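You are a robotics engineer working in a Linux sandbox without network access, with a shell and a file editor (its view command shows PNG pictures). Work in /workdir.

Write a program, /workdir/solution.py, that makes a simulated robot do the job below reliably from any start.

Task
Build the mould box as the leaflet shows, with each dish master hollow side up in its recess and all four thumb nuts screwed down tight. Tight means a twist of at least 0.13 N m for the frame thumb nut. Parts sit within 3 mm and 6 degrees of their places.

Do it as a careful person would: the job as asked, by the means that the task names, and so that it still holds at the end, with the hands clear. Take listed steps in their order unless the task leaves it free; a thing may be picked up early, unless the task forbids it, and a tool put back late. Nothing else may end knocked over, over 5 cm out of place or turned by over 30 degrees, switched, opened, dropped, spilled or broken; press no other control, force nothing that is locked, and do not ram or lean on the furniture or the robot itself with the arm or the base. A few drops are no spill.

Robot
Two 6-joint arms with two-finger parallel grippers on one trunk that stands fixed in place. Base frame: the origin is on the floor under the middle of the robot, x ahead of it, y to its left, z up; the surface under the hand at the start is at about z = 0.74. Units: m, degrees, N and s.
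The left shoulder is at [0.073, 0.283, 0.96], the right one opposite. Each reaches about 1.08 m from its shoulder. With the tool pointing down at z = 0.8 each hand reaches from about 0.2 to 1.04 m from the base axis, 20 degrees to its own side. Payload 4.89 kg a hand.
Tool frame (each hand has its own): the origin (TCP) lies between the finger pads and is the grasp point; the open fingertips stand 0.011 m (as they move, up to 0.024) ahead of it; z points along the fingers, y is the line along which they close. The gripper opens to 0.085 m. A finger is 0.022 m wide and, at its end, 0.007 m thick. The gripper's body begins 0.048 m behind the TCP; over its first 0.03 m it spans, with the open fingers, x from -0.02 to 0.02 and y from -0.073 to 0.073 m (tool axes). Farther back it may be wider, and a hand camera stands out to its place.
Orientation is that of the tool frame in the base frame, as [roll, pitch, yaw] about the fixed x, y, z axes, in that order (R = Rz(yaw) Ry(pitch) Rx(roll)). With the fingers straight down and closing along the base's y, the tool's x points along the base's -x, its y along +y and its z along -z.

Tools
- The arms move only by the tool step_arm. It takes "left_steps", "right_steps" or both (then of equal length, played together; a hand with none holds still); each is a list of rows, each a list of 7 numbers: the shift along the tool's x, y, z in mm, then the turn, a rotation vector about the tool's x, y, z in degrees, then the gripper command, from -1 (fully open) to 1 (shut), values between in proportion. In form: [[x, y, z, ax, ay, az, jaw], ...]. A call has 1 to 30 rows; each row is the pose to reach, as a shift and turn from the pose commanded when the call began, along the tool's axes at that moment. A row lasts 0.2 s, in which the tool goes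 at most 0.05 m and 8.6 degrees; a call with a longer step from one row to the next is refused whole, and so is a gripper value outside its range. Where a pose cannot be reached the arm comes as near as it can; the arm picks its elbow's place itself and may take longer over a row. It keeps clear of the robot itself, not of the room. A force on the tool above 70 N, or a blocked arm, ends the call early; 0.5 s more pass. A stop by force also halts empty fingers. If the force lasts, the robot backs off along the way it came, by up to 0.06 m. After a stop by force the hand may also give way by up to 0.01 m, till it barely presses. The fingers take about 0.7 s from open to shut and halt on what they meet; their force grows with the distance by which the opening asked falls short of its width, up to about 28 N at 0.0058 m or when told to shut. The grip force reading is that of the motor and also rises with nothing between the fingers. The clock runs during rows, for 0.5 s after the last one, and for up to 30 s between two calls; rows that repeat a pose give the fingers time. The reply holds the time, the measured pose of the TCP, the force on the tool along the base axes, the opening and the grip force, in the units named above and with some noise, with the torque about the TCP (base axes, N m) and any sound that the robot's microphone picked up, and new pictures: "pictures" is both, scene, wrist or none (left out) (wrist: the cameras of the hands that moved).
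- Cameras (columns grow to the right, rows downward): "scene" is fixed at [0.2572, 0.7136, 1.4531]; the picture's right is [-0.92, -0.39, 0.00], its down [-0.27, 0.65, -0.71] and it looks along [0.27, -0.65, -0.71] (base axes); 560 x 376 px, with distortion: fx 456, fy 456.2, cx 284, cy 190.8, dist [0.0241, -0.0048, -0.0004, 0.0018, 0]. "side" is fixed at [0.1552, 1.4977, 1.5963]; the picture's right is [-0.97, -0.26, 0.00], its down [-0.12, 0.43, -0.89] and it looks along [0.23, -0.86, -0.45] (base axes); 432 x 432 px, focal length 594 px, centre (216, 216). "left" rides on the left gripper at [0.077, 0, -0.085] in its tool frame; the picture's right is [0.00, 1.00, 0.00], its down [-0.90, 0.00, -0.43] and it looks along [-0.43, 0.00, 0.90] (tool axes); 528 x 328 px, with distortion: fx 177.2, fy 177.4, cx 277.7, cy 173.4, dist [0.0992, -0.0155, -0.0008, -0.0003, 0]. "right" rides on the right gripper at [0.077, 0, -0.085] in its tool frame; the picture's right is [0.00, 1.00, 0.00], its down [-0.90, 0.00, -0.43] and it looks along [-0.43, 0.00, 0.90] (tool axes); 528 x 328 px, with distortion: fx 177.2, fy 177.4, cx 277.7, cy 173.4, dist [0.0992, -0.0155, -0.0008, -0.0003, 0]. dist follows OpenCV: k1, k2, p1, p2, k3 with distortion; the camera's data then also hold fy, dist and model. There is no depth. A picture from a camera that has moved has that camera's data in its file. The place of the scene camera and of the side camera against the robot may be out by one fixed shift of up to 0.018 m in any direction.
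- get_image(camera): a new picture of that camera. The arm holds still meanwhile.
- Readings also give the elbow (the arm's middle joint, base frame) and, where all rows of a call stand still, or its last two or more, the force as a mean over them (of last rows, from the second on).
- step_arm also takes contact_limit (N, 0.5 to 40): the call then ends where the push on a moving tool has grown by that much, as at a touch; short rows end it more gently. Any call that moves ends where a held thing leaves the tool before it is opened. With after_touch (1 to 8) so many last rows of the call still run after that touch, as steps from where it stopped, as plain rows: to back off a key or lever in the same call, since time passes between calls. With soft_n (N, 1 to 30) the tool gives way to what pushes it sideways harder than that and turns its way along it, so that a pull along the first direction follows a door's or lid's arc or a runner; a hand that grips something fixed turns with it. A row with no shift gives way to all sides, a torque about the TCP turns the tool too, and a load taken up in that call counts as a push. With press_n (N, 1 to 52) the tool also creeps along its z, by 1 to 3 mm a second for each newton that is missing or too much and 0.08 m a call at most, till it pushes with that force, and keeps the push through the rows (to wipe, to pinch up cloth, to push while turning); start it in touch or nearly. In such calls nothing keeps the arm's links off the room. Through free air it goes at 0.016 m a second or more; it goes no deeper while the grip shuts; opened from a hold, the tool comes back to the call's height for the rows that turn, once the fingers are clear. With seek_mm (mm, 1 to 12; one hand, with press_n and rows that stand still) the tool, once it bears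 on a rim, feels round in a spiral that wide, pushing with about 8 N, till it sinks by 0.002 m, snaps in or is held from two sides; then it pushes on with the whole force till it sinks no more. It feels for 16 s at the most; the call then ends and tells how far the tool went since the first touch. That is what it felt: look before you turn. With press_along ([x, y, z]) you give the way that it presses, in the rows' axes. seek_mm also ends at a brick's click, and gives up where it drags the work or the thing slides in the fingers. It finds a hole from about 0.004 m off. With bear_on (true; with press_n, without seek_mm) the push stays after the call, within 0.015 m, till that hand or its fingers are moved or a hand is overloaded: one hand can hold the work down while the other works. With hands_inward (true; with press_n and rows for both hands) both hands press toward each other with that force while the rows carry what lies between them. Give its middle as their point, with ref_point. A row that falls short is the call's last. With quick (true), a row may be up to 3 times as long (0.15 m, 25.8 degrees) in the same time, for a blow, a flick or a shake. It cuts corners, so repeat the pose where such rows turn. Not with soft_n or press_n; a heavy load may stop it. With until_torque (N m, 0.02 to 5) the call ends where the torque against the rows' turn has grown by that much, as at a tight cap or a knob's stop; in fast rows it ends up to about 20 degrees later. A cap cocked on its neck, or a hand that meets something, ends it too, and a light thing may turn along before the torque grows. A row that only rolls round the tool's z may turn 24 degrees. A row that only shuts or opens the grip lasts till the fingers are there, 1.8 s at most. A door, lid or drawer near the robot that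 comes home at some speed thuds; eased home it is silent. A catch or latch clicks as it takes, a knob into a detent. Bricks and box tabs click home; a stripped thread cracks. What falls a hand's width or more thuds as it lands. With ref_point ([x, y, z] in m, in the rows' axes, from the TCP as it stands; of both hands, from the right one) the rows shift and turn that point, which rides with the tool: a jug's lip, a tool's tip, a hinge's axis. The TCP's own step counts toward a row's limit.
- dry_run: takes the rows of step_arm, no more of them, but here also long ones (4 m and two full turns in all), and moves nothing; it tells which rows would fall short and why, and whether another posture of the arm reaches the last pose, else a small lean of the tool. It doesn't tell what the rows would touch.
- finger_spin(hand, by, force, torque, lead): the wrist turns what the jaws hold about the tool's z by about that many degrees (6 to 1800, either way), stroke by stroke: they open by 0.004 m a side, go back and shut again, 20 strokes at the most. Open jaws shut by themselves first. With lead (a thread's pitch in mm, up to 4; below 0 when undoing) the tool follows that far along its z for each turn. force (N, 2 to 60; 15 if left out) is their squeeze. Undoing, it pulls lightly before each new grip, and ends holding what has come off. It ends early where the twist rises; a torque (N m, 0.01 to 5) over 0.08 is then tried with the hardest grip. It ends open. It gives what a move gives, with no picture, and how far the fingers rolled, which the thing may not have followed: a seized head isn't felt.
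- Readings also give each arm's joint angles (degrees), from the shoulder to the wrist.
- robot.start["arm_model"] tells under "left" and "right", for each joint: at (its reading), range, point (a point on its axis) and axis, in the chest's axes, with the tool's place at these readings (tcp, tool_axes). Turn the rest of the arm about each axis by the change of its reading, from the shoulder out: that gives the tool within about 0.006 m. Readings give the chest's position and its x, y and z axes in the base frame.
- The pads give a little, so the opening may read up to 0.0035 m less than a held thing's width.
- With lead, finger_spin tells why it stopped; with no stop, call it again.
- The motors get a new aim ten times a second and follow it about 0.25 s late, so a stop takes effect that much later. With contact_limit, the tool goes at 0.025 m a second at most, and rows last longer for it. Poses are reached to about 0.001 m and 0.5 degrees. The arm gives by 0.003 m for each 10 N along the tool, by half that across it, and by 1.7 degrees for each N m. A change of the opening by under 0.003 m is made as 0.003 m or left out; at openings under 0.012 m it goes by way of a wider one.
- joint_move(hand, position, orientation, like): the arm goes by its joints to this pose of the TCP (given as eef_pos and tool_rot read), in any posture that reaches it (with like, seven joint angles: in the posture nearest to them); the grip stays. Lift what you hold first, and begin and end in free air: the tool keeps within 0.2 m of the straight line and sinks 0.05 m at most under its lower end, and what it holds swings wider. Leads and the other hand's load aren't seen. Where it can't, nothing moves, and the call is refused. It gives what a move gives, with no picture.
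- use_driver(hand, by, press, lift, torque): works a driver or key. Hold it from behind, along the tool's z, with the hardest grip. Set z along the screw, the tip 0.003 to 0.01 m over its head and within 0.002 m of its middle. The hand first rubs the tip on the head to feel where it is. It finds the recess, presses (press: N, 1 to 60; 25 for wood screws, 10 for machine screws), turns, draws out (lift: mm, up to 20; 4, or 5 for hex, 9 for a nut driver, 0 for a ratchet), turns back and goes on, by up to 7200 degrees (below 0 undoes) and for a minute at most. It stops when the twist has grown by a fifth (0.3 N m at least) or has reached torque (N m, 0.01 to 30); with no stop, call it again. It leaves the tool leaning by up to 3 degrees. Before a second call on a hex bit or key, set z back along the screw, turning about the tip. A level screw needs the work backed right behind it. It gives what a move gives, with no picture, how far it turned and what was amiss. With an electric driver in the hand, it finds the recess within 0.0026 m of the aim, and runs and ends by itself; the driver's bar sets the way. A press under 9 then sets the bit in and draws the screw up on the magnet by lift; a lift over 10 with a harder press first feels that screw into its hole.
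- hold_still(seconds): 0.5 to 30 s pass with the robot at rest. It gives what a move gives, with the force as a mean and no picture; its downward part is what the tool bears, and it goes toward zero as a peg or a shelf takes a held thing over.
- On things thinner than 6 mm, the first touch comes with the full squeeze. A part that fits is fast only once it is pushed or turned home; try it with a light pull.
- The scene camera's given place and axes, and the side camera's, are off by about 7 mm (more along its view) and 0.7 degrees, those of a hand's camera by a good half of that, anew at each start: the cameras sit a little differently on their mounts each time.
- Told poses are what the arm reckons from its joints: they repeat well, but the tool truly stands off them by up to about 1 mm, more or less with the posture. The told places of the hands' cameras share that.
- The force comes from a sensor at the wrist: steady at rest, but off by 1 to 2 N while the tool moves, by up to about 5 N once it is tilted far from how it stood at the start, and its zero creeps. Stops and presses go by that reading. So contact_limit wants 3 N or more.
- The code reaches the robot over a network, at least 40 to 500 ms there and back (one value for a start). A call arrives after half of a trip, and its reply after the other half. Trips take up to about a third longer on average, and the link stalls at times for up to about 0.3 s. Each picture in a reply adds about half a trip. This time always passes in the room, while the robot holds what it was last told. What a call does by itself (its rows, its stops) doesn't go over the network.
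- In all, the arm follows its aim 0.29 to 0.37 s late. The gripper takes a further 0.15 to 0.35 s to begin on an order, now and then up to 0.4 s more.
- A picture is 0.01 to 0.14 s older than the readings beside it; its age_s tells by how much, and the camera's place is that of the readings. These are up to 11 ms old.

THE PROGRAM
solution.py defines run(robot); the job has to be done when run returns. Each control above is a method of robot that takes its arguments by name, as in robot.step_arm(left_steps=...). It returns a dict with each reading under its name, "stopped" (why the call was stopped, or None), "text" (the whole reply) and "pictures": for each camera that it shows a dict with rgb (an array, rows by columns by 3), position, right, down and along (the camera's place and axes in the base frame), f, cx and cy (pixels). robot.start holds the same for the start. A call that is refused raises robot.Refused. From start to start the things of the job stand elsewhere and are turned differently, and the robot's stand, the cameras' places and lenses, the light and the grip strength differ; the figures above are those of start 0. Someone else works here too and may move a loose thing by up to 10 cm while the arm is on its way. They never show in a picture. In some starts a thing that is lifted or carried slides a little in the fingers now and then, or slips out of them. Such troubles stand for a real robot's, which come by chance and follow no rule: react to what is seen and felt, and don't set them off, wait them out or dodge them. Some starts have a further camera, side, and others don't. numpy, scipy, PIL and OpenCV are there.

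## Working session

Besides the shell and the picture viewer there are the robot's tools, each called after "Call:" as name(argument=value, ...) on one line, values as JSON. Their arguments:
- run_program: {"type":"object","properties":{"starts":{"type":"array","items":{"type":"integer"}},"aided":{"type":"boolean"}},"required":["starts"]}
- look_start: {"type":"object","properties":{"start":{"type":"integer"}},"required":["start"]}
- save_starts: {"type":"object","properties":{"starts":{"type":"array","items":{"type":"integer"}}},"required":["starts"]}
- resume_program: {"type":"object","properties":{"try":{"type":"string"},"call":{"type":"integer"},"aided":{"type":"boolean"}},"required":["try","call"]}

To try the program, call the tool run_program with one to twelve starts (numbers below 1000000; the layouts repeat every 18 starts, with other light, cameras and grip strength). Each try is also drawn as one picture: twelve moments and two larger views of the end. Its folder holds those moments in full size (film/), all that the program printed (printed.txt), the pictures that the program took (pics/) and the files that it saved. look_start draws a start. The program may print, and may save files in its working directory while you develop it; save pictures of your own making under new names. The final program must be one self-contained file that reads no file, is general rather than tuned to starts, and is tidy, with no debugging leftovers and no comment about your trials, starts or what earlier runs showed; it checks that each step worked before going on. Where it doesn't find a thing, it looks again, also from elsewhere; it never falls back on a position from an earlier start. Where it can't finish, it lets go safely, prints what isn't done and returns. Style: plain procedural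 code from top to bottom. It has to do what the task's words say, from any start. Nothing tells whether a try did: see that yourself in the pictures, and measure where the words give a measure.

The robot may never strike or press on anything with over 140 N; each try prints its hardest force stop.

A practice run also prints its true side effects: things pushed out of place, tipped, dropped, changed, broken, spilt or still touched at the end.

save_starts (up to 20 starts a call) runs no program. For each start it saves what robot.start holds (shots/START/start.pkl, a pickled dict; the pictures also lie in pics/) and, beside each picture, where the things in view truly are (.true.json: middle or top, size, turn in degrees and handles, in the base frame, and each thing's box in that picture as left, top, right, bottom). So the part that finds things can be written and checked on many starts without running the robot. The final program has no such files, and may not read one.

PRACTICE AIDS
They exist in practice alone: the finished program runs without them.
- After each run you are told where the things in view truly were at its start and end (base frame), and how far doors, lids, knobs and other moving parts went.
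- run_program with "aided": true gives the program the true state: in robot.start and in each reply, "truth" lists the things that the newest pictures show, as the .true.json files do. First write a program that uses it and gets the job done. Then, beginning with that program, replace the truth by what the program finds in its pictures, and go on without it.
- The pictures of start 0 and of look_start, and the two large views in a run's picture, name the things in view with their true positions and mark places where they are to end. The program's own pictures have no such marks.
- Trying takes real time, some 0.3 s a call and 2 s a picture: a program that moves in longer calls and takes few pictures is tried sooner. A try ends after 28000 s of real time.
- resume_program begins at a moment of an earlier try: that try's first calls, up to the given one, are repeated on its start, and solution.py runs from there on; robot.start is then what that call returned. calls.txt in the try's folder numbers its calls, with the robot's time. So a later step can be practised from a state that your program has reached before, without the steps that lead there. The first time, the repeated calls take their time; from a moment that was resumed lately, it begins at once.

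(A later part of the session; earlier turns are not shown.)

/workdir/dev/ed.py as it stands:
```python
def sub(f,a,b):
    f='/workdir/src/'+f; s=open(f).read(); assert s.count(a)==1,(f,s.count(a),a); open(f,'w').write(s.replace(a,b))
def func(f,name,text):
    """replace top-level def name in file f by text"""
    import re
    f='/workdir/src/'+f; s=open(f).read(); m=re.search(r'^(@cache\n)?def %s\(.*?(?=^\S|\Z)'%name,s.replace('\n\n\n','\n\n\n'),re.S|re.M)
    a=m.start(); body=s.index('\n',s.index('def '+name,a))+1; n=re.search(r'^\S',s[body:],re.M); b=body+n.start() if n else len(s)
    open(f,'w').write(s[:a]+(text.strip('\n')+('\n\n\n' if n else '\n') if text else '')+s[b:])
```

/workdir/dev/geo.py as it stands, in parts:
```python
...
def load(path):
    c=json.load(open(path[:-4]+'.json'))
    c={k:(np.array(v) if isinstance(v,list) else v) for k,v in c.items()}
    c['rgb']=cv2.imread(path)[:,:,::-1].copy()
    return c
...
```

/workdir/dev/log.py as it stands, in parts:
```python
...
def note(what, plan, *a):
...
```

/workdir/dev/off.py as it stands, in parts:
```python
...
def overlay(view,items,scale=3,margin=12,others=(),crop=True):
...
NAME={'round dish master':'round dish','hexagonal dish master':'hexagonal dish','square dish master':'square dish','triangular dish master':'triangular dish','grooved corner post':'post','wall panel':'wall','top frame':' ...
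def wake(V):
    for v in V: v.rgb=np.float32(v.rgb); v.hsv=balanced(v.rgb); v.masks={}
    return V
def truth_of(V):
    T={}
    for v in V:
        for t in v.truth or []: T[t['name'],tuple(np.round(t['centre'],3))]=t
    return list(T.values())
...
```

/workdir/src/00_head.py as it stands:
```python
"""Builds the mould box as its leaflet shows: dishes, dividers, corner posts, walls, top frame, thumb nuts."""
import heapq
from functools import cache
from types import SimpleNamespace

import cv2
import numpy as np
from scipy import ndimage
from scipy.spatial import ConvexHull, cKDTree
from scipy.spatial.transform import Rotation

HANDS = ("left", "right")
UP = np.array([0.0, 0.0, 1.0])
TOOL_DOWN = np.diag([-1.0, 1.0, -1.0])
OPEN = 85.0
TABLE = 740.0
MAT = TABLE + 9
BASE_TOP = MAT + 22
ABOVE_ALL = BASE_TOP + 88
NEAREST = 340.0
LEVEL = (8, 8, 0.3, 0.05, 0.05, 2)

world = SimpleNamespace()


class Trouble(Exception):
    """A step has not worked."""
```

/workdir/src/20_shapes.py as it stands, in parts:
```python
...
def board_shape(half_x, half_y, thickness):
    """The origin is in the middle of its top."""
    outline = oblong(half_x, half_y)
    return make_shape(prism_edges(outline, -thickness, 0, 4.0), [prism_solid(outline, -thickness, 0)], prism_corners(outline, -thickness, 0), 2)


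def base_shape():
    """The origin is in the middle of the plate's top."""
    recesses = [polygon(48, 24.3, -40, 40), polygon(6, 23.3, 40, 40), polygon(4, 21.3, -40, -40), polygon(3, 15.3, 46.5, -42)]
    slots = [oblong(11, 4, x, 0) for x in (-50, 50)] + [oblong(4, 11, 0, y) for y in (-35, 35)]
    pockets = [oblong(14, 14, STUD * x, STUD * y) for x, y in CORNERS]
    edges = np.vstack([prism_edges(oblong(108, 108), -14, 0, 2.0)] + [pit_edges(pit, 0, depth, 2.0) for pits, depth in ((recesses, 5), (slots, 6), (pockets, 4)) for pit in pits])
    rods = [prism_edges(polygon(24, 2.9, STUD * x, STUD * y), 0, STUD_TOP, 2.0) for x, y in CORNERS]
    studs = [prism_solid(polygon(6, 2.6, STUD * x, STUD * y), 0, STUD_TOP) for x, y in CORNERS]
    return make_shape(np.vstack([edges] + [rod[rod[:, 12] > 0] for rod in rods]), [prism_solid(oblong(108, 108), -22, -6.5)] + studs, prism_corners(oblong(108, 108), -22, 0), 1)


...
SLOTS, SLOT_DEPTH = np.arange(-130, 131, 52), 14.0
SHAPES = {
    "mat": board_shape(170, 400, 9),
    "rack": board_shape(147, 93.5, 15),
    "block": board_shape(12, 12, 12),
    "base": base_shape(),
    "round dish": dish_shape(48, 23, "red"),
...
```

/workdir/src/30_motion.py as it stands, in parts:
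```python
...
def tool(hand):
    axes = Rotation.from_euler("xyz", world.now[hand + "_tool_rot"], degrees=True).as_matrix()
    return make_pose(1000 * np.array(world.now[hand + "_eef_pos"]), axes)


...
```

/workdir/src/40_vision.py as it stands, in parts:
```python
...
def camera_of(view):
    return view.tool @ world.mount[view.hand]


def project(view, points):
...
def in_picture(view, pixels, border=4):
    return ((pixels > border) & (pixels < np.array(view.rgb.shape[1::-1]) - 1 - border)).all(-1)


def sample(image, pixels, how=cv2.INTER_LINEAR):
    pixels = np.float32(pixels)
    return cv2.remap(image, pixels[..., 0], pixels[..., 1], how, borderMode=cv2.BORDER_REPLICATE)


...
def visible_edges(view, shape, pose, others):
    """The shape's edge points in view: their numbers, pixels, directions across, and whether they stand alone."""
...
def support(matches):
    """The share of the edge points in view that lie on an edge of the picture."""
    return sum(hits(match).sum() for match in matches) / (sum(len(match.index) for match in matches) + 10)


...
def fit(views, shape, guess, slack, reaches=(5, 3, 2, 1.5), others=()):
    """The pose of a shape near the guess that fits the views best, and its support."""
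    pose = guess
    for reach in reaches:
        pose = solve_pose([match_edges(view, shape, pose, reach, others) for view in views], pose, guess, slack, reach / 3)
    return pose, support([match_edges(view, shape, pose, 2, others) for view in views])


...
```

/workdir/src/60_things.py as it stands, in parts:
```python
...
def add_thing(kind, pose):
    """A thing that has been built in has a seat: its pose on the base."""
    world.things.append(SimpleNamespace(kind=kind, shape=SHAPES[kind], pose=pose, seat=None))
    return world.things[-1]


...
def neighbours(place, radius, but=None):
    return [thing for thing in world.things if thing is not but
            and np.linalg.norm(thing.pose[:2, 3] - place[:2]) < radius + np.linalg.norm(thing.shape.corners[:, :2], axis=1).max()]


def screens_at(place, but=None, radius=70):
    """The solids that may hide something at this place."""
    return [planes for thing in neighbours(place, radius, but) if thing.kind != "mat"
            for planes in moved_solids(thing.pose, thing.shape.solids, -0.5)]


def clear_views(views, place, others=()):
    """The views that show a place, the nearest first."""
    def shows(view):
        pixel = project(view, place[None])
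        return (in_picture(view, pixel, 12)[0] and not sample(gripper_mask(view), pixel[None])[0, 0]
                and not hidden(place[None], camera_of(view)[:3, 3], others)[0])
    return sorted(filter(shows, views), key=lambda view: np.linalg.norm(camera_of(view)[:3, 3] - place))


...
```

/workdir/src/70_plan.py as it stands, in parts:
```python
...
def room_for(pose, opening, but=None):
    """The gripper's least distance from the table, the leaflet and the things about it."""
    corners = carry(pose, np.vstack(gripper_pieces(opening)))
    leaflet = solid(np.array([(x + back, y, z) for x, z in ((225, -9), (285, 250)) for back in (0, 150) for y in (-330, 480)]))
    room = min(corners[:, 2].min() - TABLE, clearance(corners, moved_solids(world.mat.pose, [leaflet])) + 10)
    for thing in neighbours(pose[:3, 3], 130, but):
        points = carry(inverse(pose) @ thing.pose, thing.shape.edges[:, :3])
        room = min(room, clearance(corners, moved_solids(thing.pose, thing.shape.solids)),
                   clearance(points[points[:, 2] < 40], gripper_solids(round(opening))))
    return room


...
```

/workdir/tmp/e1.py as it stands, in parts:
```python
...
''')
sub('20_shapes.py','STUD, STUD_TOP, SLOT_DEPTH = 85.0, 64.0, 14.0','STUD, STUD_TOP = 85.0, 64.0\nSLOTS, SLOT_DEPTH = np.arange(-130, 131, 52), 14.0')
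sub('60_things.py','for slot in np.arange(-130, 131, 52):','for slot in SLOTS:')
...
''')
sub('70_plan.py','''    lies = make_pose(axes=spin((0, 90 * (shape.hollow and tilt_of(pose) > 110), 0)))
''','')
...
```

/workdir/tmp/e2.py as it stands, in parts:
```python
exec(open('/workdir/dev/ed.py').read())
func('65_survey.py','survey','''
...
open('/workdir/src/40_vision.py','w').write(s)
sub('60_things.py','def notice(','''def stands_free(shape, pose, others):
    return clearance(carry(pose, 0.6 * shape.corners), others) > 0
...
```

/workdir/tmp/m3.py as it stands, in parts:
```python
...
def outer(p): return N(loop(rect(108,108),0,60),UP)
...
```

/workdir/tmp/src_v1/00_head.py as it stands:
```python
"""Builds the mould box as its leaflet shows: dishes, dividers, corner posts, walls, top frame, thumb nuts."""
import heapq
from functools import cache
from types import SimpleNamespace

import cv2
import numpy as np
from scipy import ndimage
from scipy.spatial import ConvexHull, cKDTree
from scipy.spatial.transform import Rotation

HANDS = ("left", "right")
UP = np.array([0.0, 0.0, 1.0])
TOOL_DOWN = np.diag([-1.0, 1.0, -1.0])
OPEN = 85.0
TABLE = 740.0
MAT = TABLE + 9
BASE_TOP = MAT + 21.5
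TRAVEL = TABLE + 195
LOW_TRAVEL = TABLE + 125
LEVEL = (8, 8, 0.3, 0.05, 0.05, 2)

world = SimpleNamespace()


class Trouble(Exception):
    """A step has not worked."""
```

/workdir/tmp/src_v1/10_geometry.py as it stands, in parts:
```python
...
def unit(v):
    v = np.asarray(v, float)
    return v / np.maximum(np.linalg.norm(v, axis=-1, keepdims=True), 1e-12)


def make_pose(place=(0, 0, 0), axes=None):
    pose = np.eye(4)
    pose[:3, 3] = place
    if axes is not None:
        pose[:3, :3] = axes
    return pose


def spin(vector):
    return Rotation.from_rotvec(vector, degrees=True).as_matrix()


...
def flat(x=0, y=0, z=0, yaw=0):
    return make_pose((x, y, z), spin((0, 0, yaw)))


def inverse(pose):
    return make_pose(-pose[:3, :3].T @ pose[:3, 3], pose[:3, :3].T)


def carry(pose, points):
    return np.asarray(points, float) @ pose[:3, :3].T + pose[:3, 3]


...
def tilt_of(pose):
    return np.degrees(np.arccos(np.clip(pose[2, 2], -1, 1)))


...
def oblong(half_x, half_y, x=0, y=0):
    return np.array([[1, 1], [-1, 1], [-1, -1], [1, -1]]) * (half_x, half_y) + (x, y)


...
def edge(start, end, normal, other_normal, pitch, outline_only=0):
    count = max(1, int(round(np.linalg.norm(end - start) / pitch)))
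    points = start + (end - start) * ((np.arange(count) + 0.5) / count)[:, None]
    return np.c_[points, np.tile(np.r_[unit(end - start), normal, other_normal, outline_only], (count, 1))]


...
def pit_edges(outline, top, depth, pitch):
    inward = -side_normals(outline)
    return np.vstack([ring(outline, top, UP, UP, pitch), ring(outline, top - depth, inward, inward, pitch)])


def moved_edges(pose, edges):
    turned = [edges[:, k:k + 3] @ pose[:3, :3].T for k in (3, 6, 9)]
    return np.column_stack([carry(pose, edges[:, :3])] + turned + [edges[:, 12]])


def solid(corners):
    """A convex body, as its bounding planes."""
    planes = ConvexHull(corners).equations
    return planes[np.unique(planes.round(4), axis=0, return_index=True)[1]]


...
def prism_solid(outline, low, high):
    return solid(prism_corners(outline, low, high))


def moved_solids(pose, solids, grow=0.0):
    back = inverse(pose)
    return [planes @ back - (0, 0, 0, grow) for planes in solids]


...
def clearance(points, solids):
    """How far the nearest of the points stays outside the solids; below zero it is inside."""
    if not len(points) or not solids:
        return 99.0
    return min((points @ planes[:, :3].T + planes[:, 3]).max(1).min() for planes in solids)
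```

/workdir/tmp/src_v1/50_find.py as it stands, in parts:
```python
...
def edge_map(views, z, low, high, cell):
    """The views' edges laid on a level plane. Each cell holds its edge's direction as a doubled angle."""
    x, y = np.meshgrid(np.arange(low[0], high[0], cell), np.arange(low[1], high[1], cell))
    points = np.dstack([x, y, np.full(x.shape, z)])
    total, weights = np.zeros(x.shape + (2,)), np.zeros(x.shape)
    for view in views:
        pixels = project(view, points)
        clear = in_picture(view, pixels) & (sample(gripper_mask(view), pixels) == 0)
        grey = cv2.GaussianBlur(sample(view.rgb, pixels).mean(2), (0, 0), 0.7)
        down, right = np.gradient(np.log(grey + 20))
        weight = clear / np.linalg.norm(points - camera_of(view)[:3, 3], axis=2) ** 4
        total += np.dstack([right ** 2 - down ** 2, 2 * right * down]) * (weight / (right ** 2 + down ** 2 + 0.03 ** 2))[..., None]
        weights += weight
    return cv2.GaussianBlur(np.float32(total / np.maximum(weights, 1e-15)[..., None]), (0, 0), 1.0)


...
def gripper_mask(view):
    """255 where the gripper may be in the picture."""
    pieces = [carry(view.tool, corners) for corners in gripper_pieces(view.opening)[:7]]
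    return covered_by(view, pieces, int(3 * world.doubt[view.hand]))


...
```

View /workdir/tmp/a.png

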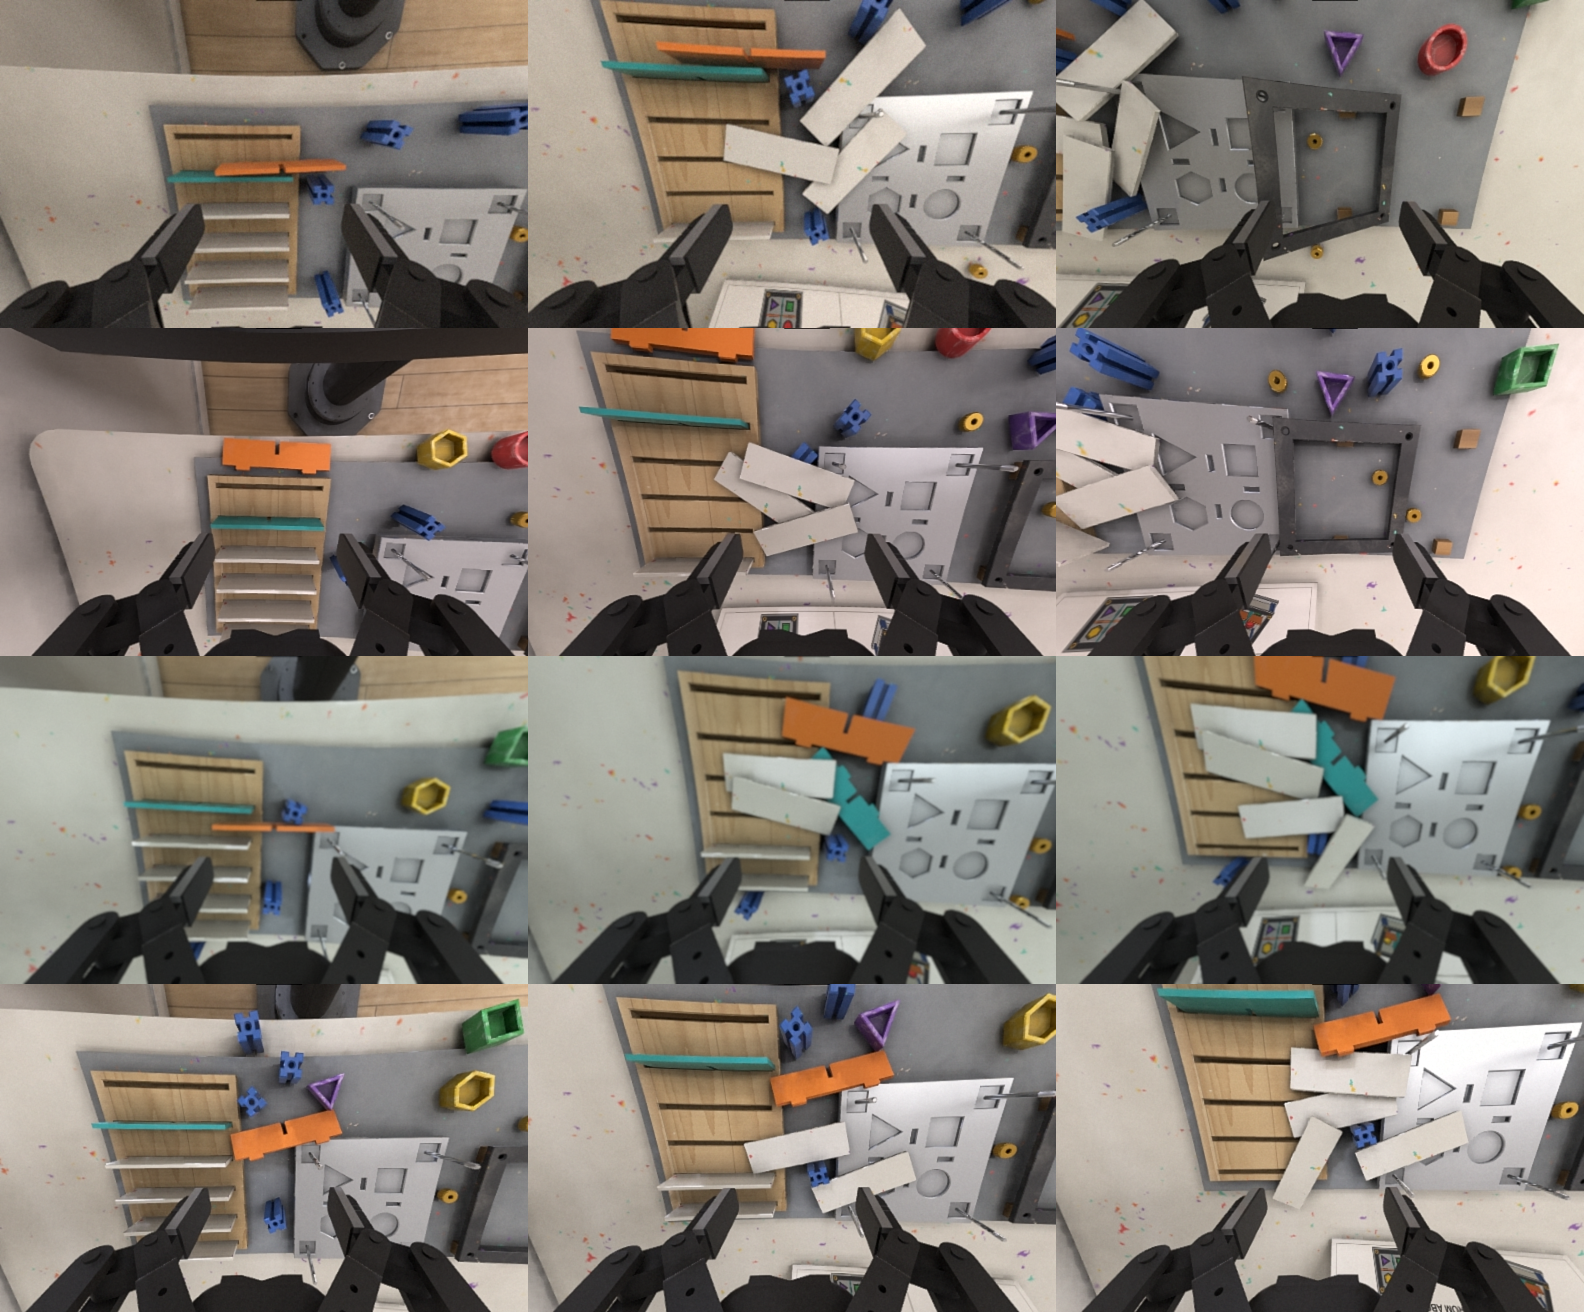

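```bash
cd /workdir && python3 -c "import cv2; print(cv2.__version__, hasattr(cv2,'createLineSegmentDetector'))" && cat > src/62_fallen.py <<'EOF'


# ---------------------------------------------------------------- finding a panel or the frame wherever it has fallen

def straight_edges(view):
    """The lines of sight to both ends of each long straight edge in a view."""
    plain = cv2.undistort(np.uint8(view.rgb), view.lens, view.bend)
    ends = np.vstack([cv2.createLineSegmentDetector().detect(channel)[0].reshape(-1, 2, 2) for channel in cv2.split(plain)[::2]])
    ends = ends[np.linalg.norm(ends[:, 0] - ends[:, 1], axis=1) > 24]
    return np.dstack([ends, np.ones(ends.shape[:2])]) @ np.linalg.inv(view.lens).T @ camera_of(view)[:3, :3].T


def edge_evidence(views, points, directions, facing=None):
    """For each row of points, how well the views show edges there that run in these directions."""
    total, count = 0, 0
    for view in views:
        pixels = project(view, points)
        along = unit(project(view, points + directions) - pixels)
        field = sample(edge_directions(view.rgb, 2.0), pixels)
        seen = in_picture(view, pixels) & (sample(gripper_mask(view), pixels) == 0)
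        if facing is not None:
            seen &= (np.einsum("npk,npfk->npf", camera_of(view)[:3, 3] - points, facing) > 0).any(2)
        match = field[..., 0] * (along[..., 1] ** 2 - along[..., 0] ** 2) - 2 * field[..., 1] * along.prod(-1)
        total, count = total + (match * seen).sum(1), count + 0.3 + 0.7 * seen.sum(1)
    return total / (count + 0.3 * len(views) * points.shape[1])


def stray_lines(views):
    """The long straight edges in space that belong to no known thing, each as its two ends, the clearest first."""
    lines, sights = [], [(camera_of(view)[:3, 3], straight_edges(view)) for view in views]
    for (eye, rays), (other_eye, other_rays) in permutations(sights, 2):
        planes = unit(np.cross(other_rays[:, 0], other_rays[:, 1]))
        depth = (planes @ (other_eye - eye))[:, None, None] / np.einsum("mk,nek->mne", planes, rays)
        ends = eye + depth[..., None] * rays
        span, sight = ends[:, :, 1] - ends[:, :, 0], unit(ends.mean(2) - other_eye)
        between = (np.cross(other_rays[:, None, 0], sight) * np.cross(sight, other_rays[:, None, 1])).sum(2) > 0
        length = np.linalg.norm(span, axis=2)
        lines += list(ends[between & (length > 40) & (length < 215) & (abs(ends[..., 2] - TABLE - 60) < 60).all(2) & (abs(span[..., 2]) < 0.7 * length)])
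    known = [solid(carry(thing.pose, thing.shape.corners)) for thing in world.things if thing.kind != "frame"]
    lines = np.reshape([line for line in lines if clearance(line.mean(0)[None], known) > 2.5], (-1, 2, 3))
    ...
EOF
grep -n "edge_map" src/*.py
```

```text
4.12.0 True
src/50_find.py:5:def edge_map(views, z, low, high, cell):
src/50_find.py:40:    field = edge_map(views, z, np.subtract(low, reach * cell), np.add(high, reach * cell + 1), cell)
```

```bash
cd /workdir && cat > src/62_fallen.py <<'EOF'


# ---------------------------------------------------------------- finding a panel or the frame wherever it has fallen

def straight_edges(view):
    """The lines of sight to both ends of each long straight edge in a view."""
    plain = cv2.undistort(np.uint8(view.rgb), view.lens, view.bend)
    ends = np.vstack([cv2.createLineSegmentDetector().detect(channel)[0].reshape(-1, 2, 2) for channel in cv2.split(plain)[::2]])
    ends = ends[np.linalg.norm(ends[:, 0] - ends[:, 1], axis=1) > 24]
    return np.dstack([ends, np.ones(ends.shape[:2])]) @ np.linalg.inv(view.lens).T @ camera_of(view)[:3, :3].T


def edge_evidence(views, edges):
    """For each set of edge rows, how well the views show edges at these points and in these directions."""
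    total, count = 0, 0.2 * len(views) * edges.shape[1]
    for view in views:
        pixels, sight = project(view, edges[..., :3]), camera_of(view)[:3, 3] - edges[..., :3]
        along = unit(project(view, edges[..., :3] + edges[..., 3:6]) - pixels)
        field = sample(cv2.GaussianBlur(edge_directions(view.rgb), (0, 0), 1.5), pixels)
        seen = in_picture(view, pixels) & (sample(gripper_mask(view), pixels) == 0)
        seen &= np.maximum((sight * edges[..., 6:9]).sum(2), (sight * edges[..., 9:12]).sum(2)) >= 0
        match = field[..., 0] * (along[..., 1] ** 2 - along[..., 0] ** 2) - 2 * field[..., 1] * along.prod(2)
        total, count = total + (match * seen).sum(1), count + seen.sum(1)
    return total / count


def stray_lines(views, known):
    """Poses whose x runs along the long straight edges in space that touch none of the known solids, the clearest first."""
    lines, sights = [], [(camera_of(view)[:3, 3], straight_edges(view)) for view in views]
    for (eye, rays), (other_eye, other_rays) in permutations(sights, 2):
        planes = np.cross(other_rays[:, 0], other_rays[:, 1])
        ends = eye + rays * ((planes @ (other_eye - eye))[:, None, None] / np.einsum("mk,nek->mne", planes, rays))[..., None]
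        span, sight = ends[:, :, 1] - ends[:, :, 0], ends.mean(2) - other_eye
        between = (np.cross(other_rays[:, None, 0], sight) * np.cross(sight, other_rays[:, None, 1])).sum(2) > 0
        length, low = np.linalg.norm(span, axis=2), (abs(ends[..., 2] - TABLE - 62) < 60).all(2)
        lines += [line for line in ends[between & low & (abs(length - 130) < 90) & (abs(span[..., 2]) < 0.7 * length)]
                  if clearance(line.mean(0)[None], known) > 2.5]
    if not lines:
        return []
    edges = np.array([edge(a, b, 0 * UP, 0 * UP, np.linalg.norm(b - a) / 20) for a, b in lines])
    merits, poses = edge_evidence(views, edges) * np.linalg.norm(np.diff(lines, axis=1)[:, 0], axis=1) ** 0.3, []
    for a, b in np.array(lines)[np.argsort(-merits)[:300]]:
        if all(abs(carry(inverse(pose), (a, b))[:, 1:]).max() > 4 for pose in poses):
            along, level = unit(b - a), unit(np.cross(UP, b - a))
            poses.append(make_pose((a + b) / 2, np.column_stack([along, level, np.cross(along, level)])))
    return poses[:16]


def find_fallen(views, shape):
    """The pose of a panel or the frame, however it lies, and its support. Each stray line is tried as one of its top edges."""
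    known = [solid(carry(thing.pose, thing.shape.corners)) for thing in world.things]
    brink, breadth = shape.corners.max(0) * (0, 1, 1), np.ptp(shape.corners[:, 1:], axis=0).max()
    trials = np.array([flat(yaw=yaw) @ make_pose((x, 0, 0), spin((roll, 0, 0))) @ make_pose(-brink)
                       for yaw in (0, 180) for x in range(-54, 55, 6) for roll in np.arange(0, 360, 330 / breadth)])
    rows, guesses = shape.edges[::len(shape.edges) // 80], []
    for line in stray_lines(views, known):
        poses = line @ trials
        heights = poses[:, 2, :3] @ shape.corners.T + poses[:, 2, 3:]
        poses = poses[(heights.min(1) > TABLE - 5) & (heights.max(1) < TABLE + 135)]
        if len(poses):
            merits = edge_evidence(views, np.array([moved_edges(pose, rows) for pose in poses]))
            guesses += [(merits[number], poses[number]) for number in np.argsort(-merits)[:3]]
    found = [(None, 0)]
    for _, guess in sorted(guesses, key=lambda pair: -pair[0])[:12]:
        others = screens_at(guess[:3, 3])
        pose, backing = fit(views, shape, guess, (5, 5, 5, 8, 8, 4), (5, 3, 2, 1.5), others)
        if clearance(carry(pose, rows[:, :3]), [planes for thing in world.things for planes in moved_solids(thing.pose, thing.shape.solids)]) > -3:
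            found.append((pose, backing))
    return max(found, key=lambda pair: pair[1])
EOF
cat > tmp/e3.py <<'EOF'
exec(open('/workdir/dev/ed.py').read())
sub('00_head.py','from functools import cache\n','from functools import cache\nfrom itertools import permutations\n')
sub('50_find.py','''def edge_map(''','''def edge_directions(rgb):
    """For each pixel the direction of the edge there, as a doubled angle; it fades out where there is none."""
    down, right = np.gradient(np.log(cv2.GaussianBlur(rgb, (0, 0), 0.7) + 20), axis=(0, 1))
    return np.dstack([(right ** 2 - down ** 2).mean(2), 2 * (right * down).mean(2)]) / ((right ** 2 + down ** 2).mean(2, keepdims=True) + 0.03 ** 2)


def edge_map(''')
sub('50_find.py','''        grey = cv2.GaussianBlur(sample(view.rgb, pixels).mean(2), (0, 0), 0.7)
        down, right = np.gradient(np.log(grey + 20))
''','')
sub('50_find.py','''np.dstack([right ** 2 - down ** 2, 2 * right * down]) * (weight / (right ** 2 + down ** 2 + 0.03 ** 2))[..., None]''','''edge_directions(sample(view.rgb, pixels)) * weight[..., None]''')
sub('50_find.py','''"""The views' edges laid on a level plane. Each cell holds its edge's direction as a doubled angle."""''','''"""The views' edge directions laid on a level plane."""''')
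EOF
python3 tmp/e3.py; cat > tmp/t5.py <<'EOF'
exec(open('/workdir/dev/off.py').read())
s=int(sys.argv[1]); run=f'/workdir/runs/021_start{s}'
L,M,TH=pickle.load(open(run+'/log.pkl','rb')); fallen=[]; ims=[]
for i,v in enumerate(L):
    if not hasattr(v,'drop'): continue
    kind,place,call,things=v.drop
    world.mount=M; world.doubt={h:2.0 for h in HANDS}; world.things=[]
    for k,p,st in things+fallen:
        t=add_thing(k,p)
        if k in('base','mat','rack'): setattr(world,k,t)
    V=wake(L[i:i+3]+([L[i+3]] if i+3<len(L) and kind!='frame' and len(sys.argv)>2 else []))
    t0=time.time(); pose,b=find_fallen(V,SHAPES[kind]); dt=time.time()-t0
    T=[1000*np.array(t['centre']) for t in truth_of(V[:3]) if NAME.get(t['name'])==kind]
    if pose is not None:
        e=min((pose[:3,3]-c for c in T),key=np.linalg.norm)
        print(s,i,kind,'%.2f'%b,e,'tilt %.0f'%tilt_of(pose),'%.0fs'%dt,flush=True); 
        if np.linalg.norm(e)<6: fallen.append((kind,pose,None))
        ims.append(overlay(V[1],[(SHAPES[kind],pose)],scale=1,crop=False))
    else: print(s,i,kind,None,'%.0fs'%dt); ims.append(np.uint8(V[1].rgb))
cv2.imwrite(f'/workdir/tmp/f{s}.png',np.hstack(ims)[...,::-1])
EOF
nproc; for s in 9 10 12 13; do OMP_NUM_THREADS=1 python3 tmp/t5.py $s > tmp/o$s.txt 2>&1 & done; wait; cat tmp/o{9,10,12,13}.txt
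```

```text
2
9 27 orange divider None 8s
9 35 wall 0.88 [ 0.9  0.  -0.2] tilt 90 8s
9 41 wall 0.88 [ 0.7 -0.3 -0.7] tilt 90 8s
9 48 wall 0.90 [-0.  -0.4  0. ] tilt 88 6s
9 55 wall 0.92 [ 0.3  0.1 -0.4] tilt 92 5s
9 61 frame 0.85 [-0.2 -0.  -0.5] tilt 27 7s
10 27 orange divider None 6s
10 36 wall 0.67 [-2.1 61.7 34.1] tilt 17 7s
10 42 wall None 7s
10 48 wall None 6s
10 54 wall 0.92 [ 0.9 -0.3 -1.4] tilt 1 8s
10 60 frame 0.85 [ 0.4 -0.5 -0.2] tilt 6 8s
12 27 orange divider 0.80 [1.3 1.7 2. ] tilt 9 7s
12 33 teal divider 0.86 [ 0.2 -0.7 -0.4] tilt 89 6s
12 39 wall 0.89 [-0.7  0.5  2.2] tilt 3 9s
12 45 wall 0.78 [22.6 -0.  21.5] tilt 94 9s
12 53 wall 0.91 [ 0.1 -0.2 -0.2] tilt 97 6s
12 59 wall 0.90 [0.3 0.9 0.1] tilt 89 6s
12 65 frame 0.80 [-0.1 -0.5 -0.4] tilt 0 4s
13 27 orange divider None 8s
13 33 teal divider None 6s
13 39 wall 0.91 [-0.3  0.2 -0.7] tilt 87 5s
13 45 wall 0.93 [-0.1  0.3 -1.3] tilt 91 4s
13 51 wall None 7s
13 57 wall 0.79 [-0.6 -0.8  0.2] tilt 83 8s
13 63 frame 0.85 [ 0.3  0.4 -0.4] tilt 5 7s
```

```bash
cd /workdir && cat > tmp/e4.py <<'EOF'
exec(open('/workdir/dev/ed.py').read())
sub('20_shapes.py','def base_shape():','''def rack_shape():
    rack, ends = board_shape(147, 93.5, 15), np.r_[-147, np.add.outer(SLOTS, (-4, 4)).ravel(), 147]
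    rack.solids = [prism_solid(oblong((b - a) / 2, 93.5, (a + b) / 2), -15, 0) for a, b in ends.reshape(-1, 2)]
    return rack


def base_shape():''')
sub('20_shapes.py','"rack": board_shape(147, 93.5, 15),','"rack": rack_shape(),')
EOF
python3 tmp/e4.py; for s in 9 10 12 13; do OMP_NUM_THREADS=1 python3 tmp/t5.py $s 4 > tmp/o$s.txt 2>&1 & done; wait; cat tmp/o{9,10,12,13}.txt
```

```text
9 27 orange divider 0.75 [ 16.8 -62.7 -11.2] tilt 3 5s
9 35 wall 0.86 [ 2.3 -0.7 -2.4] tilt 4 4s
9 41 wall 0.83 [ 0.4 -0.2 -1.3] tilt 89 7s
9 48 wall 0.85 [-0.9 -0.1 -1.1] tilt 90 9s
9 55 wall 0.90 [ 0.3  0.2 -0.2] tilt 92 5s
9 61 frame 0.85 [-0.2 -0.  -0.5] tilt 27 7s
10 27 orange divider None 13s
10 36 wall 0.89 [ 1.5 -1.1 -1.9] tilt 1 8s
10 42 wall 0.92 [ 1.4 -0.3 -2.8] tilt 1 9s
10 48 wall 0.52 [-33.8   8.7   5.4] tilt 87 9s
10 54 wall 0.92 [ 0.9 -0.2 -1.2] tilt 1 5s
10 60 frame 0.85 [ 0.4 -0.5 -0.2] tilt 6 8s
12 27 orange divider 0.86 [ -24.2 -111.9  -14.2] tilt 3 12s
12 33 teal divider 0.87 [ -24.4 -134.2    4.8] tilt 2 7s
12 39 wall 0.89 [-0.5  0.6  1.6] tilt 3 10s
12 45 wall 0.91 [11.  -1.4  1.8] tilt 27 8s
12 53 wall 0.91 [-0.1 -0.6  0.1] tilt 97 6s
12 59 wall 0.92 [ 0.3  0.9 -0. ] tilt 88 4s
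12 65 frame 0.80 [-0.1 -0.5 -0.4] tilt 0 5s
13 27 orange divider 0.86 [ -17.4 -163.1    1. ] tilt 1 14s
13 33 teal divider None 10s
13 39 wall 0.85 [-0.2  0.2 -1. ] tilt 89 10s
13 45 wall 0.88 [-0.1  0.3 -2.7] tilt 94 9s
13 51 wall None 6s
13 57 wall 0.89 [ -65.5 -116.6    0.7] tilt 3 5s
13 63 frame 0.85 [ 0.3  0.4 -0.4] tilt 5 4s
```

```bash
cd /workdir && cat > tmp/e5.py <<'EOF'
exec(open('/workdir/dev/ed.py').read())
sub('20_shapes.py','''    return rack
''','''    rack.edges = np.vstack([rack.edges] + [pit_edges(oblong(4, 84, x), 0, SLOT_DEPTH, 4.0) for x in SLOTS])
    return rack
''')
func('62_fallen.py','edge_evidence','''
def stray_edges(view):
    """The directions of a view's edges, without those of the things that are known."""
    field, others = edge_directions(view.rgb), screens_at(view.tool[:3, 3], radius=300)
    for thing in neighbours(view.tool[:3, 3], 300):
        _, pixels, across, _ = visible_edges(view, thing.shape, thing.pose, others)
        for pixel, half in zip(pixels, 3 * across[:, ::-1] * (1, -1)):
            cv2.line(field, np.int32(pixel - half + 0.5), np.int32(pixel + half + 0.5), (0, 0), 3)
    return cv2.GaussianBlur(field, (0, 0), 1.5)


def edge_evidence(views, edges):
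    """For each set of edge rows, how well the views show stray edges at these points and in these directions."""
    total, count = 0, 0.2 * len(views) * edges.shape[1]
    for view in views:
        pixels, sight = project(view, edges[..., :3]), camera_of(view)[:3, 3] - edges[..., :3]
        along, field = unit(project(view, edges[..., :3] + edges[..., 3:6]) - pixels), sample(view.strays, pixels)
        seen = in_picture(view, pixels) & (sample(gripper_mask(view), pixels) == 0)
        seen &= np.maximum((sight * edges[..., 6:9]).sum(2), (sight * edges[..., 9:12]).sum(2)) >= 0
        match = field[..., 0] * (along[..., 1] ** 2 - along[..., 0] ** 2) - 2 * field[..., 1] * along.prod(2)
        total, count = total + (match * seen).sum(1), count + seen.sum(1)
    return total / count
''')
sub('62_fallen.py','''    known = [solid(''','''    for view in views:
        view.strays = stray_edges(view)
    known = [solid(''')
sub('62_fallen.py','''        if clearance(carry(pose, rows[:, :3]), [planes for thing in world.things for planes in moved_solids(thing.pose, thing.shape.solids)]) > -3:''',
'''        if clearance(carry(pose, rows[:, :3] - 2.5 * (rows[:, 6:9] + rows[:, 9:12])), others) > -1:''')
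EOF
python3 tmp/e5.py; for s in 9 10 12 13; do OMP_NUM_THREADS=1 python3 tmp/t5.py $s 4 > tmp/o$s.txt 2>&1 & done; wait; cat tmp/o{9,10,12,13}.txt
```

```text
9 27 orange divider 0.92 [367.4  39.6  -2.9] tilt 88 7s
9 35 wall 0.84 [0.6 0.3 0.2] tilt 90 9s
9 41 wall 0.78 [155.4 133.7 -11.8] tilt 135 4s
9 48 wall None 5s
9 55 wall 0.90 [ 0.3 -0.   0.1] tilt 87 8s
9 61 frame 0.85 [-0.2 -0.  -0.5] tilt 27 7s
10 27 orange divider 0.81 [ 0.6 -0.4  0.2] tilt 109 6s
10 36 wall 0.86 [-103.     3.4   -4.5] tilt 4 8s
10 42 wall 0.83 [202.9 162.2  21.6] tilt 125 8s
10 48 wall 0.85 [153.7  87.   -6.3] tilt 41 8s
10 54 wall 0.80 [129.6  62.  -21.9] tilt 31 5s
10 60 frame 0.85 [ 0.4 -0.5 -0.2] tilt 6 6s
12 27 orange divider 0.82 [0.3 0.2 0.5] tilt 6 9s
12 33 teal divider 0.85 [ 0.2 -0.7  0.1] tilt 90 6s
12 39 wall 0.90 [-0.4  0.4  1.2] tilt 4 9s
12 45 wall 0.79 [145.2   7.   -6.9] tilt 137 4s
12 53 wall 0.91 [-0.1 -0.6  0.1] tilt 97 7s
12 59 wall 0.70 [-0.1 -0.7 -0.4] tilt 70 6s
12 65 frame 0.80 [-0.1 -0.5 -0.4] tilt 0 4s
13 27 orange divider 0.82 [-0.6 -0.3 -1.4] tilt 116 8s
13 33 teal divider 0.85 [-299.5    5.4   35.7] tilt 137 7s
13 39 wall 0.88 [-104.4    6.2   -3.3] tilt 4 9s
13 45 wall 0.88 [-0.3  0.3 -1.1] tilt 88 10s
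13 51 wall 0.65 [-139.4 -115.7   29.7] tilt 107 7s
13 57 wall 0.89 [ -67.2 -115.4   -0.4] tilt 4 4s
13 63 frame 0.85 [ 0.3  0.4 -0.4] tilt 5 3s
```

```bash
cd /workdir && cat > tmp/e6.py <<'EOF'
exec(open('/workdir/dev/ed.py').read())
func('62_fallen.py','find_fallen','''
def find_fallen(views, shape):
    """The pose of a panel or the frame, however it lies, and a mark. Each stray line is tried as one of its top edges."""
    for view in views:
        view.strays = stray_edges(view)
    brink, breadth = shape.corners.max(0) * (0, 1, 1), np.ptp(shape.corners[:, 1:], axis=0).max()
    trials = np.array([flat(yaw=yaw) @ make_pose((x, 0, 0), spin((roll, 0, 0))) @ make_pose(-brink)
                       for yaw in (0, 180) for x in range(-54, 55, 6) for roll in np.arange(0, 360, 330 / breadth)])
    rows, guesses, found = shape.edges[::len(shape.edges) // 80], [], [(None, 0)]
    for line in stray_lines(views):
        poses = line @ trials
        heights = poses[:, 2, :3] @ shape.corners.T + poses[:, 2, 3:]
        poses = poses[(heights.min(1) > TABLE - 5) & (heights.max(1) < TABLE + 135)]
        if len(poses):
            merits = edge_evidence(views, np.array([moved_edges(pose, rows) for pose in poses]))
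            guesses += [(merits[number], poses[number]) for number in np.argsort(-merits)[:3]]
    for _, guess in sorted(guesses, key=lambda pair: -pair[0])[:15]:
        others = screens_at(guess[:3, 3])
        pose, backing = fit(views, shape, guess, (5, 5, 5, 8, 8, 4), (5, 3, 2, 1.5), others)
        if clearance(carry(pose, rows[:, :3] - 2.5 * (rows[:, 6:9] + rows[:, 9:12])), others + [leaflet()]) > -1:
            found.append((pose, backing * edge_evidence(views, moved_edges(pose, shape.edges)[None])[0] ** 0.5))
            note("fallen", pose, backing, edge_evidence(views, moved_edges(pose, shape.edges)[None])[0])
    return max(found, key=lambda pair: pair[1])
''')
sub('62_fallen.py','''def stray_lines(views, known):
    """Poses whose x runs along the long straight edges in space that touch none of the known solids, the clearest first."""
''','''def stray_lines(views):
    """Poses whose x runs along the long straight edges in space that touch no known thing, the clearest first."""
    known = [solid(carry(thing.pose, thing.shape.corners)) for thing in world.things] + [leaflet()]
''')
sub('60_things.py','def clear_views(','''def leaflet():
    """The solid that holds the leaflet on its stand behind the mat."""
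    return solid(carry(world.mat.pose, [(x + back, y, z) for x, z in ((215, -9), (275, 250)) for back in (0, 300) for y in (-330, 480)]))


def clear_views(''')
sub('70_plan.py','''    leaflet = solid(np.array([(x + back, y, z) for x, z in ((225, -9), (285, 250)) for back in (0, 150) for y in (-330, 480)]))
    room = min(corners[:, 2].min() - TABLE, clearance(corners, moved_solids(world.mat.pose, [leaflet])) + 10)''','''    room = min(corners[:, 2].min() - TABLE, clearance(corners, [leaflet()]) + 20)''')
s=open('/workdir/tmp/t5.py').read()
s=s.replace("    V=wake(","    if s in(10,13) and kind not in ('orange divider','teal divider'): add_thing('teal divider',world.rack.pose@flat(-78,0,12,90))\n    N=[]; note=lambda w,p,a,b: N.append((round(a*max(b,0)**.5,2),round(a,2),round(b,2),p[:3,3].round()))\n    V=wake(")
s=s.replace("flush=True); ","[n[:3] for n in sorted(N,key=lambda n:-n[0])[:1]],[n[:3] for n in sorted(N,key=lambda n:-n[0]) if np.linalg.norm(n[3]-pose[:3,3])>8][:1],flush=True); ").replace("(round(a*max(b,0)**.5,2),round(a,2),round(b,2),","(float(round(a*max(b,0)**.5,2)),float(round(a,2)),float(round(b,2)),")
open('/workdir/tmp/t5.py','w').write(s)
EOF
python3 tmp/e6.py; for s in 9 10 12 13; do OMP_NUM_THREADS=1 python3 -W ignore tmp/t5.py $s > tmp/o$s.txt 2>&1 & done; wait; cat tmp/o{9,10,12,13}.txt
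```

```text
9 27 orange divider 0.40 [-0.6  0.6  2.3] tilt 5 9s [(0.4, 0.77, 0.27)] [(0.26, 0.54, 0.23)]
9 35 wall 0.57 [ 0.9  0.  -0.2] tilt 90 5s [(0.57, 0.88, 0.42)] [(0.43, 0.8, 0.28)]
9 41 wall 0.50 [ 0.7 -0.3 -0.7] tilt 90 7s [(0.5, 0.88, 0.32)] []
9 48 wall 0.51 [-0.9 -0.1 -1. ] tilt 90 6s [(0.51, 0.85, 0.35)] []
9 55 wall None 6s
9 61 frame 0.50 [-0.2 -0.  -0.5] tilt 27 7s [(0.5, 0.85, 0.35)] [(0.28, 0.6, 0.22)]
10 27 orange divider 0.40 [-1.6  0.5 12.2] tilt 79 8s [(0.4, 0.68, 0.35)] [(0.36, 0.64, 0.31)]
10 36 wall 0.36 [128.2  52.    0.9] tilt 32 5s [(0.36, 0.63, 0.33)] [(0.33, 0.56, 0.34)]
10 42 wall 0.46 [-0.3  0.2 -0.1] tilt 97 4s [(0.46, 0.83, 0.31)] [(0.41, 0.71, 0.34)]
10 48 wall 0.44 [-170.3 -132.7  -29.5] tilt 62 2s [(0.44, 0.7, 0.39)] [(0.23, 0.45, 0.27)]
10 54 wall 0.42 [ 0.7 -0.6  0.3] tilt 90 6s [(0.42, 0.73, 0.33)] [(0.38, 0.69, 0.3)]
10 60 frame 0.47 [ 0.4 -0.5 -0.2] tilt 6 7s [(0.47, 0.85, 0.3)] [(0.27, 0.58, 0.21)]
12 27 orange divider 0.43 [1.3 0.5 1.8] tilt 9 3s [(0.43, 0.8, 0.29)] [(0.37, 0.68, 0.29)]
12 33 teal divider 0.47 [ 0.2 -0.7 -0.4] tilt 88 3s [(0.47, 0.86, 0.3)] [(0.32, 0.71, 0.21)]
12 39 wall 0.59 [-0.7  0.4  2.2] tilt 3 7s [(0.59, 0.89, 0.44)] [(0.44, 0.75, 0.34)]
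12 45 wall 0.28 [20.7  1.4 10.8] tilt 74 7s [(0.28, 0.53, 0.27)] []
12 53 wall 0.63 [ 0.1 -0.2 -0.2] tilt 97 6s [(0.63, 0.91, 0.48)] []
12 59 wall 0.43 [-0.1 -0.7 -0.4] tilt 70 6s [(0.43, 0.7, 0.37)] []
12 65 frame 0.48 [-0.1 -0.5 -0.4] tilt 0 7s [(0.48, 0.8, 0.35)] [(0.28, 0.56, 0.25)]
13 27 orange divider 0.46 [-0.8 -0.6 -0.2] tilt 119 8s [(0.46, 0.84, 0.29)] [(0.32, 0.64, 0.25)]
13 33 teal divider 0.43 [-299.5    5.4   35.7] tilt 137 6s [(0.43, 0.85, 0.25)] [(0.26, 0.55, 0.22)]
13 39 wall 0.48 [-0.3  0.2 -0.7] tilt 87 7s [(0.48, 0.91, 0.28)] [(0.42, 0.78, 0.29)]
13 45 wall 0.52 [-0.1  0.3 -1.3] tilt 91 5s [(0.52, 0.93, 0.31)] [(0.46, 0.85, 0.29)]
13 51 wall 0.47 [-301.7  -69.5    1. ] tilt 121 6s [(0.47, 0.88, 0.29)] [(0.46, 0.88, 0.27)]
13 57 wall 0.48 [-0.6 -0.8  0.3] tilt 83 4s [(0.48, 0.8, 0.35)] [(0.47, 0.9, 0.28)]
13 63 frame 0.50 [ 0.3  0.4 -0.4] tilt 5 4s [(0.5, 0.85, 0.36)] [(0.28, 0.62, 0.2)]
```

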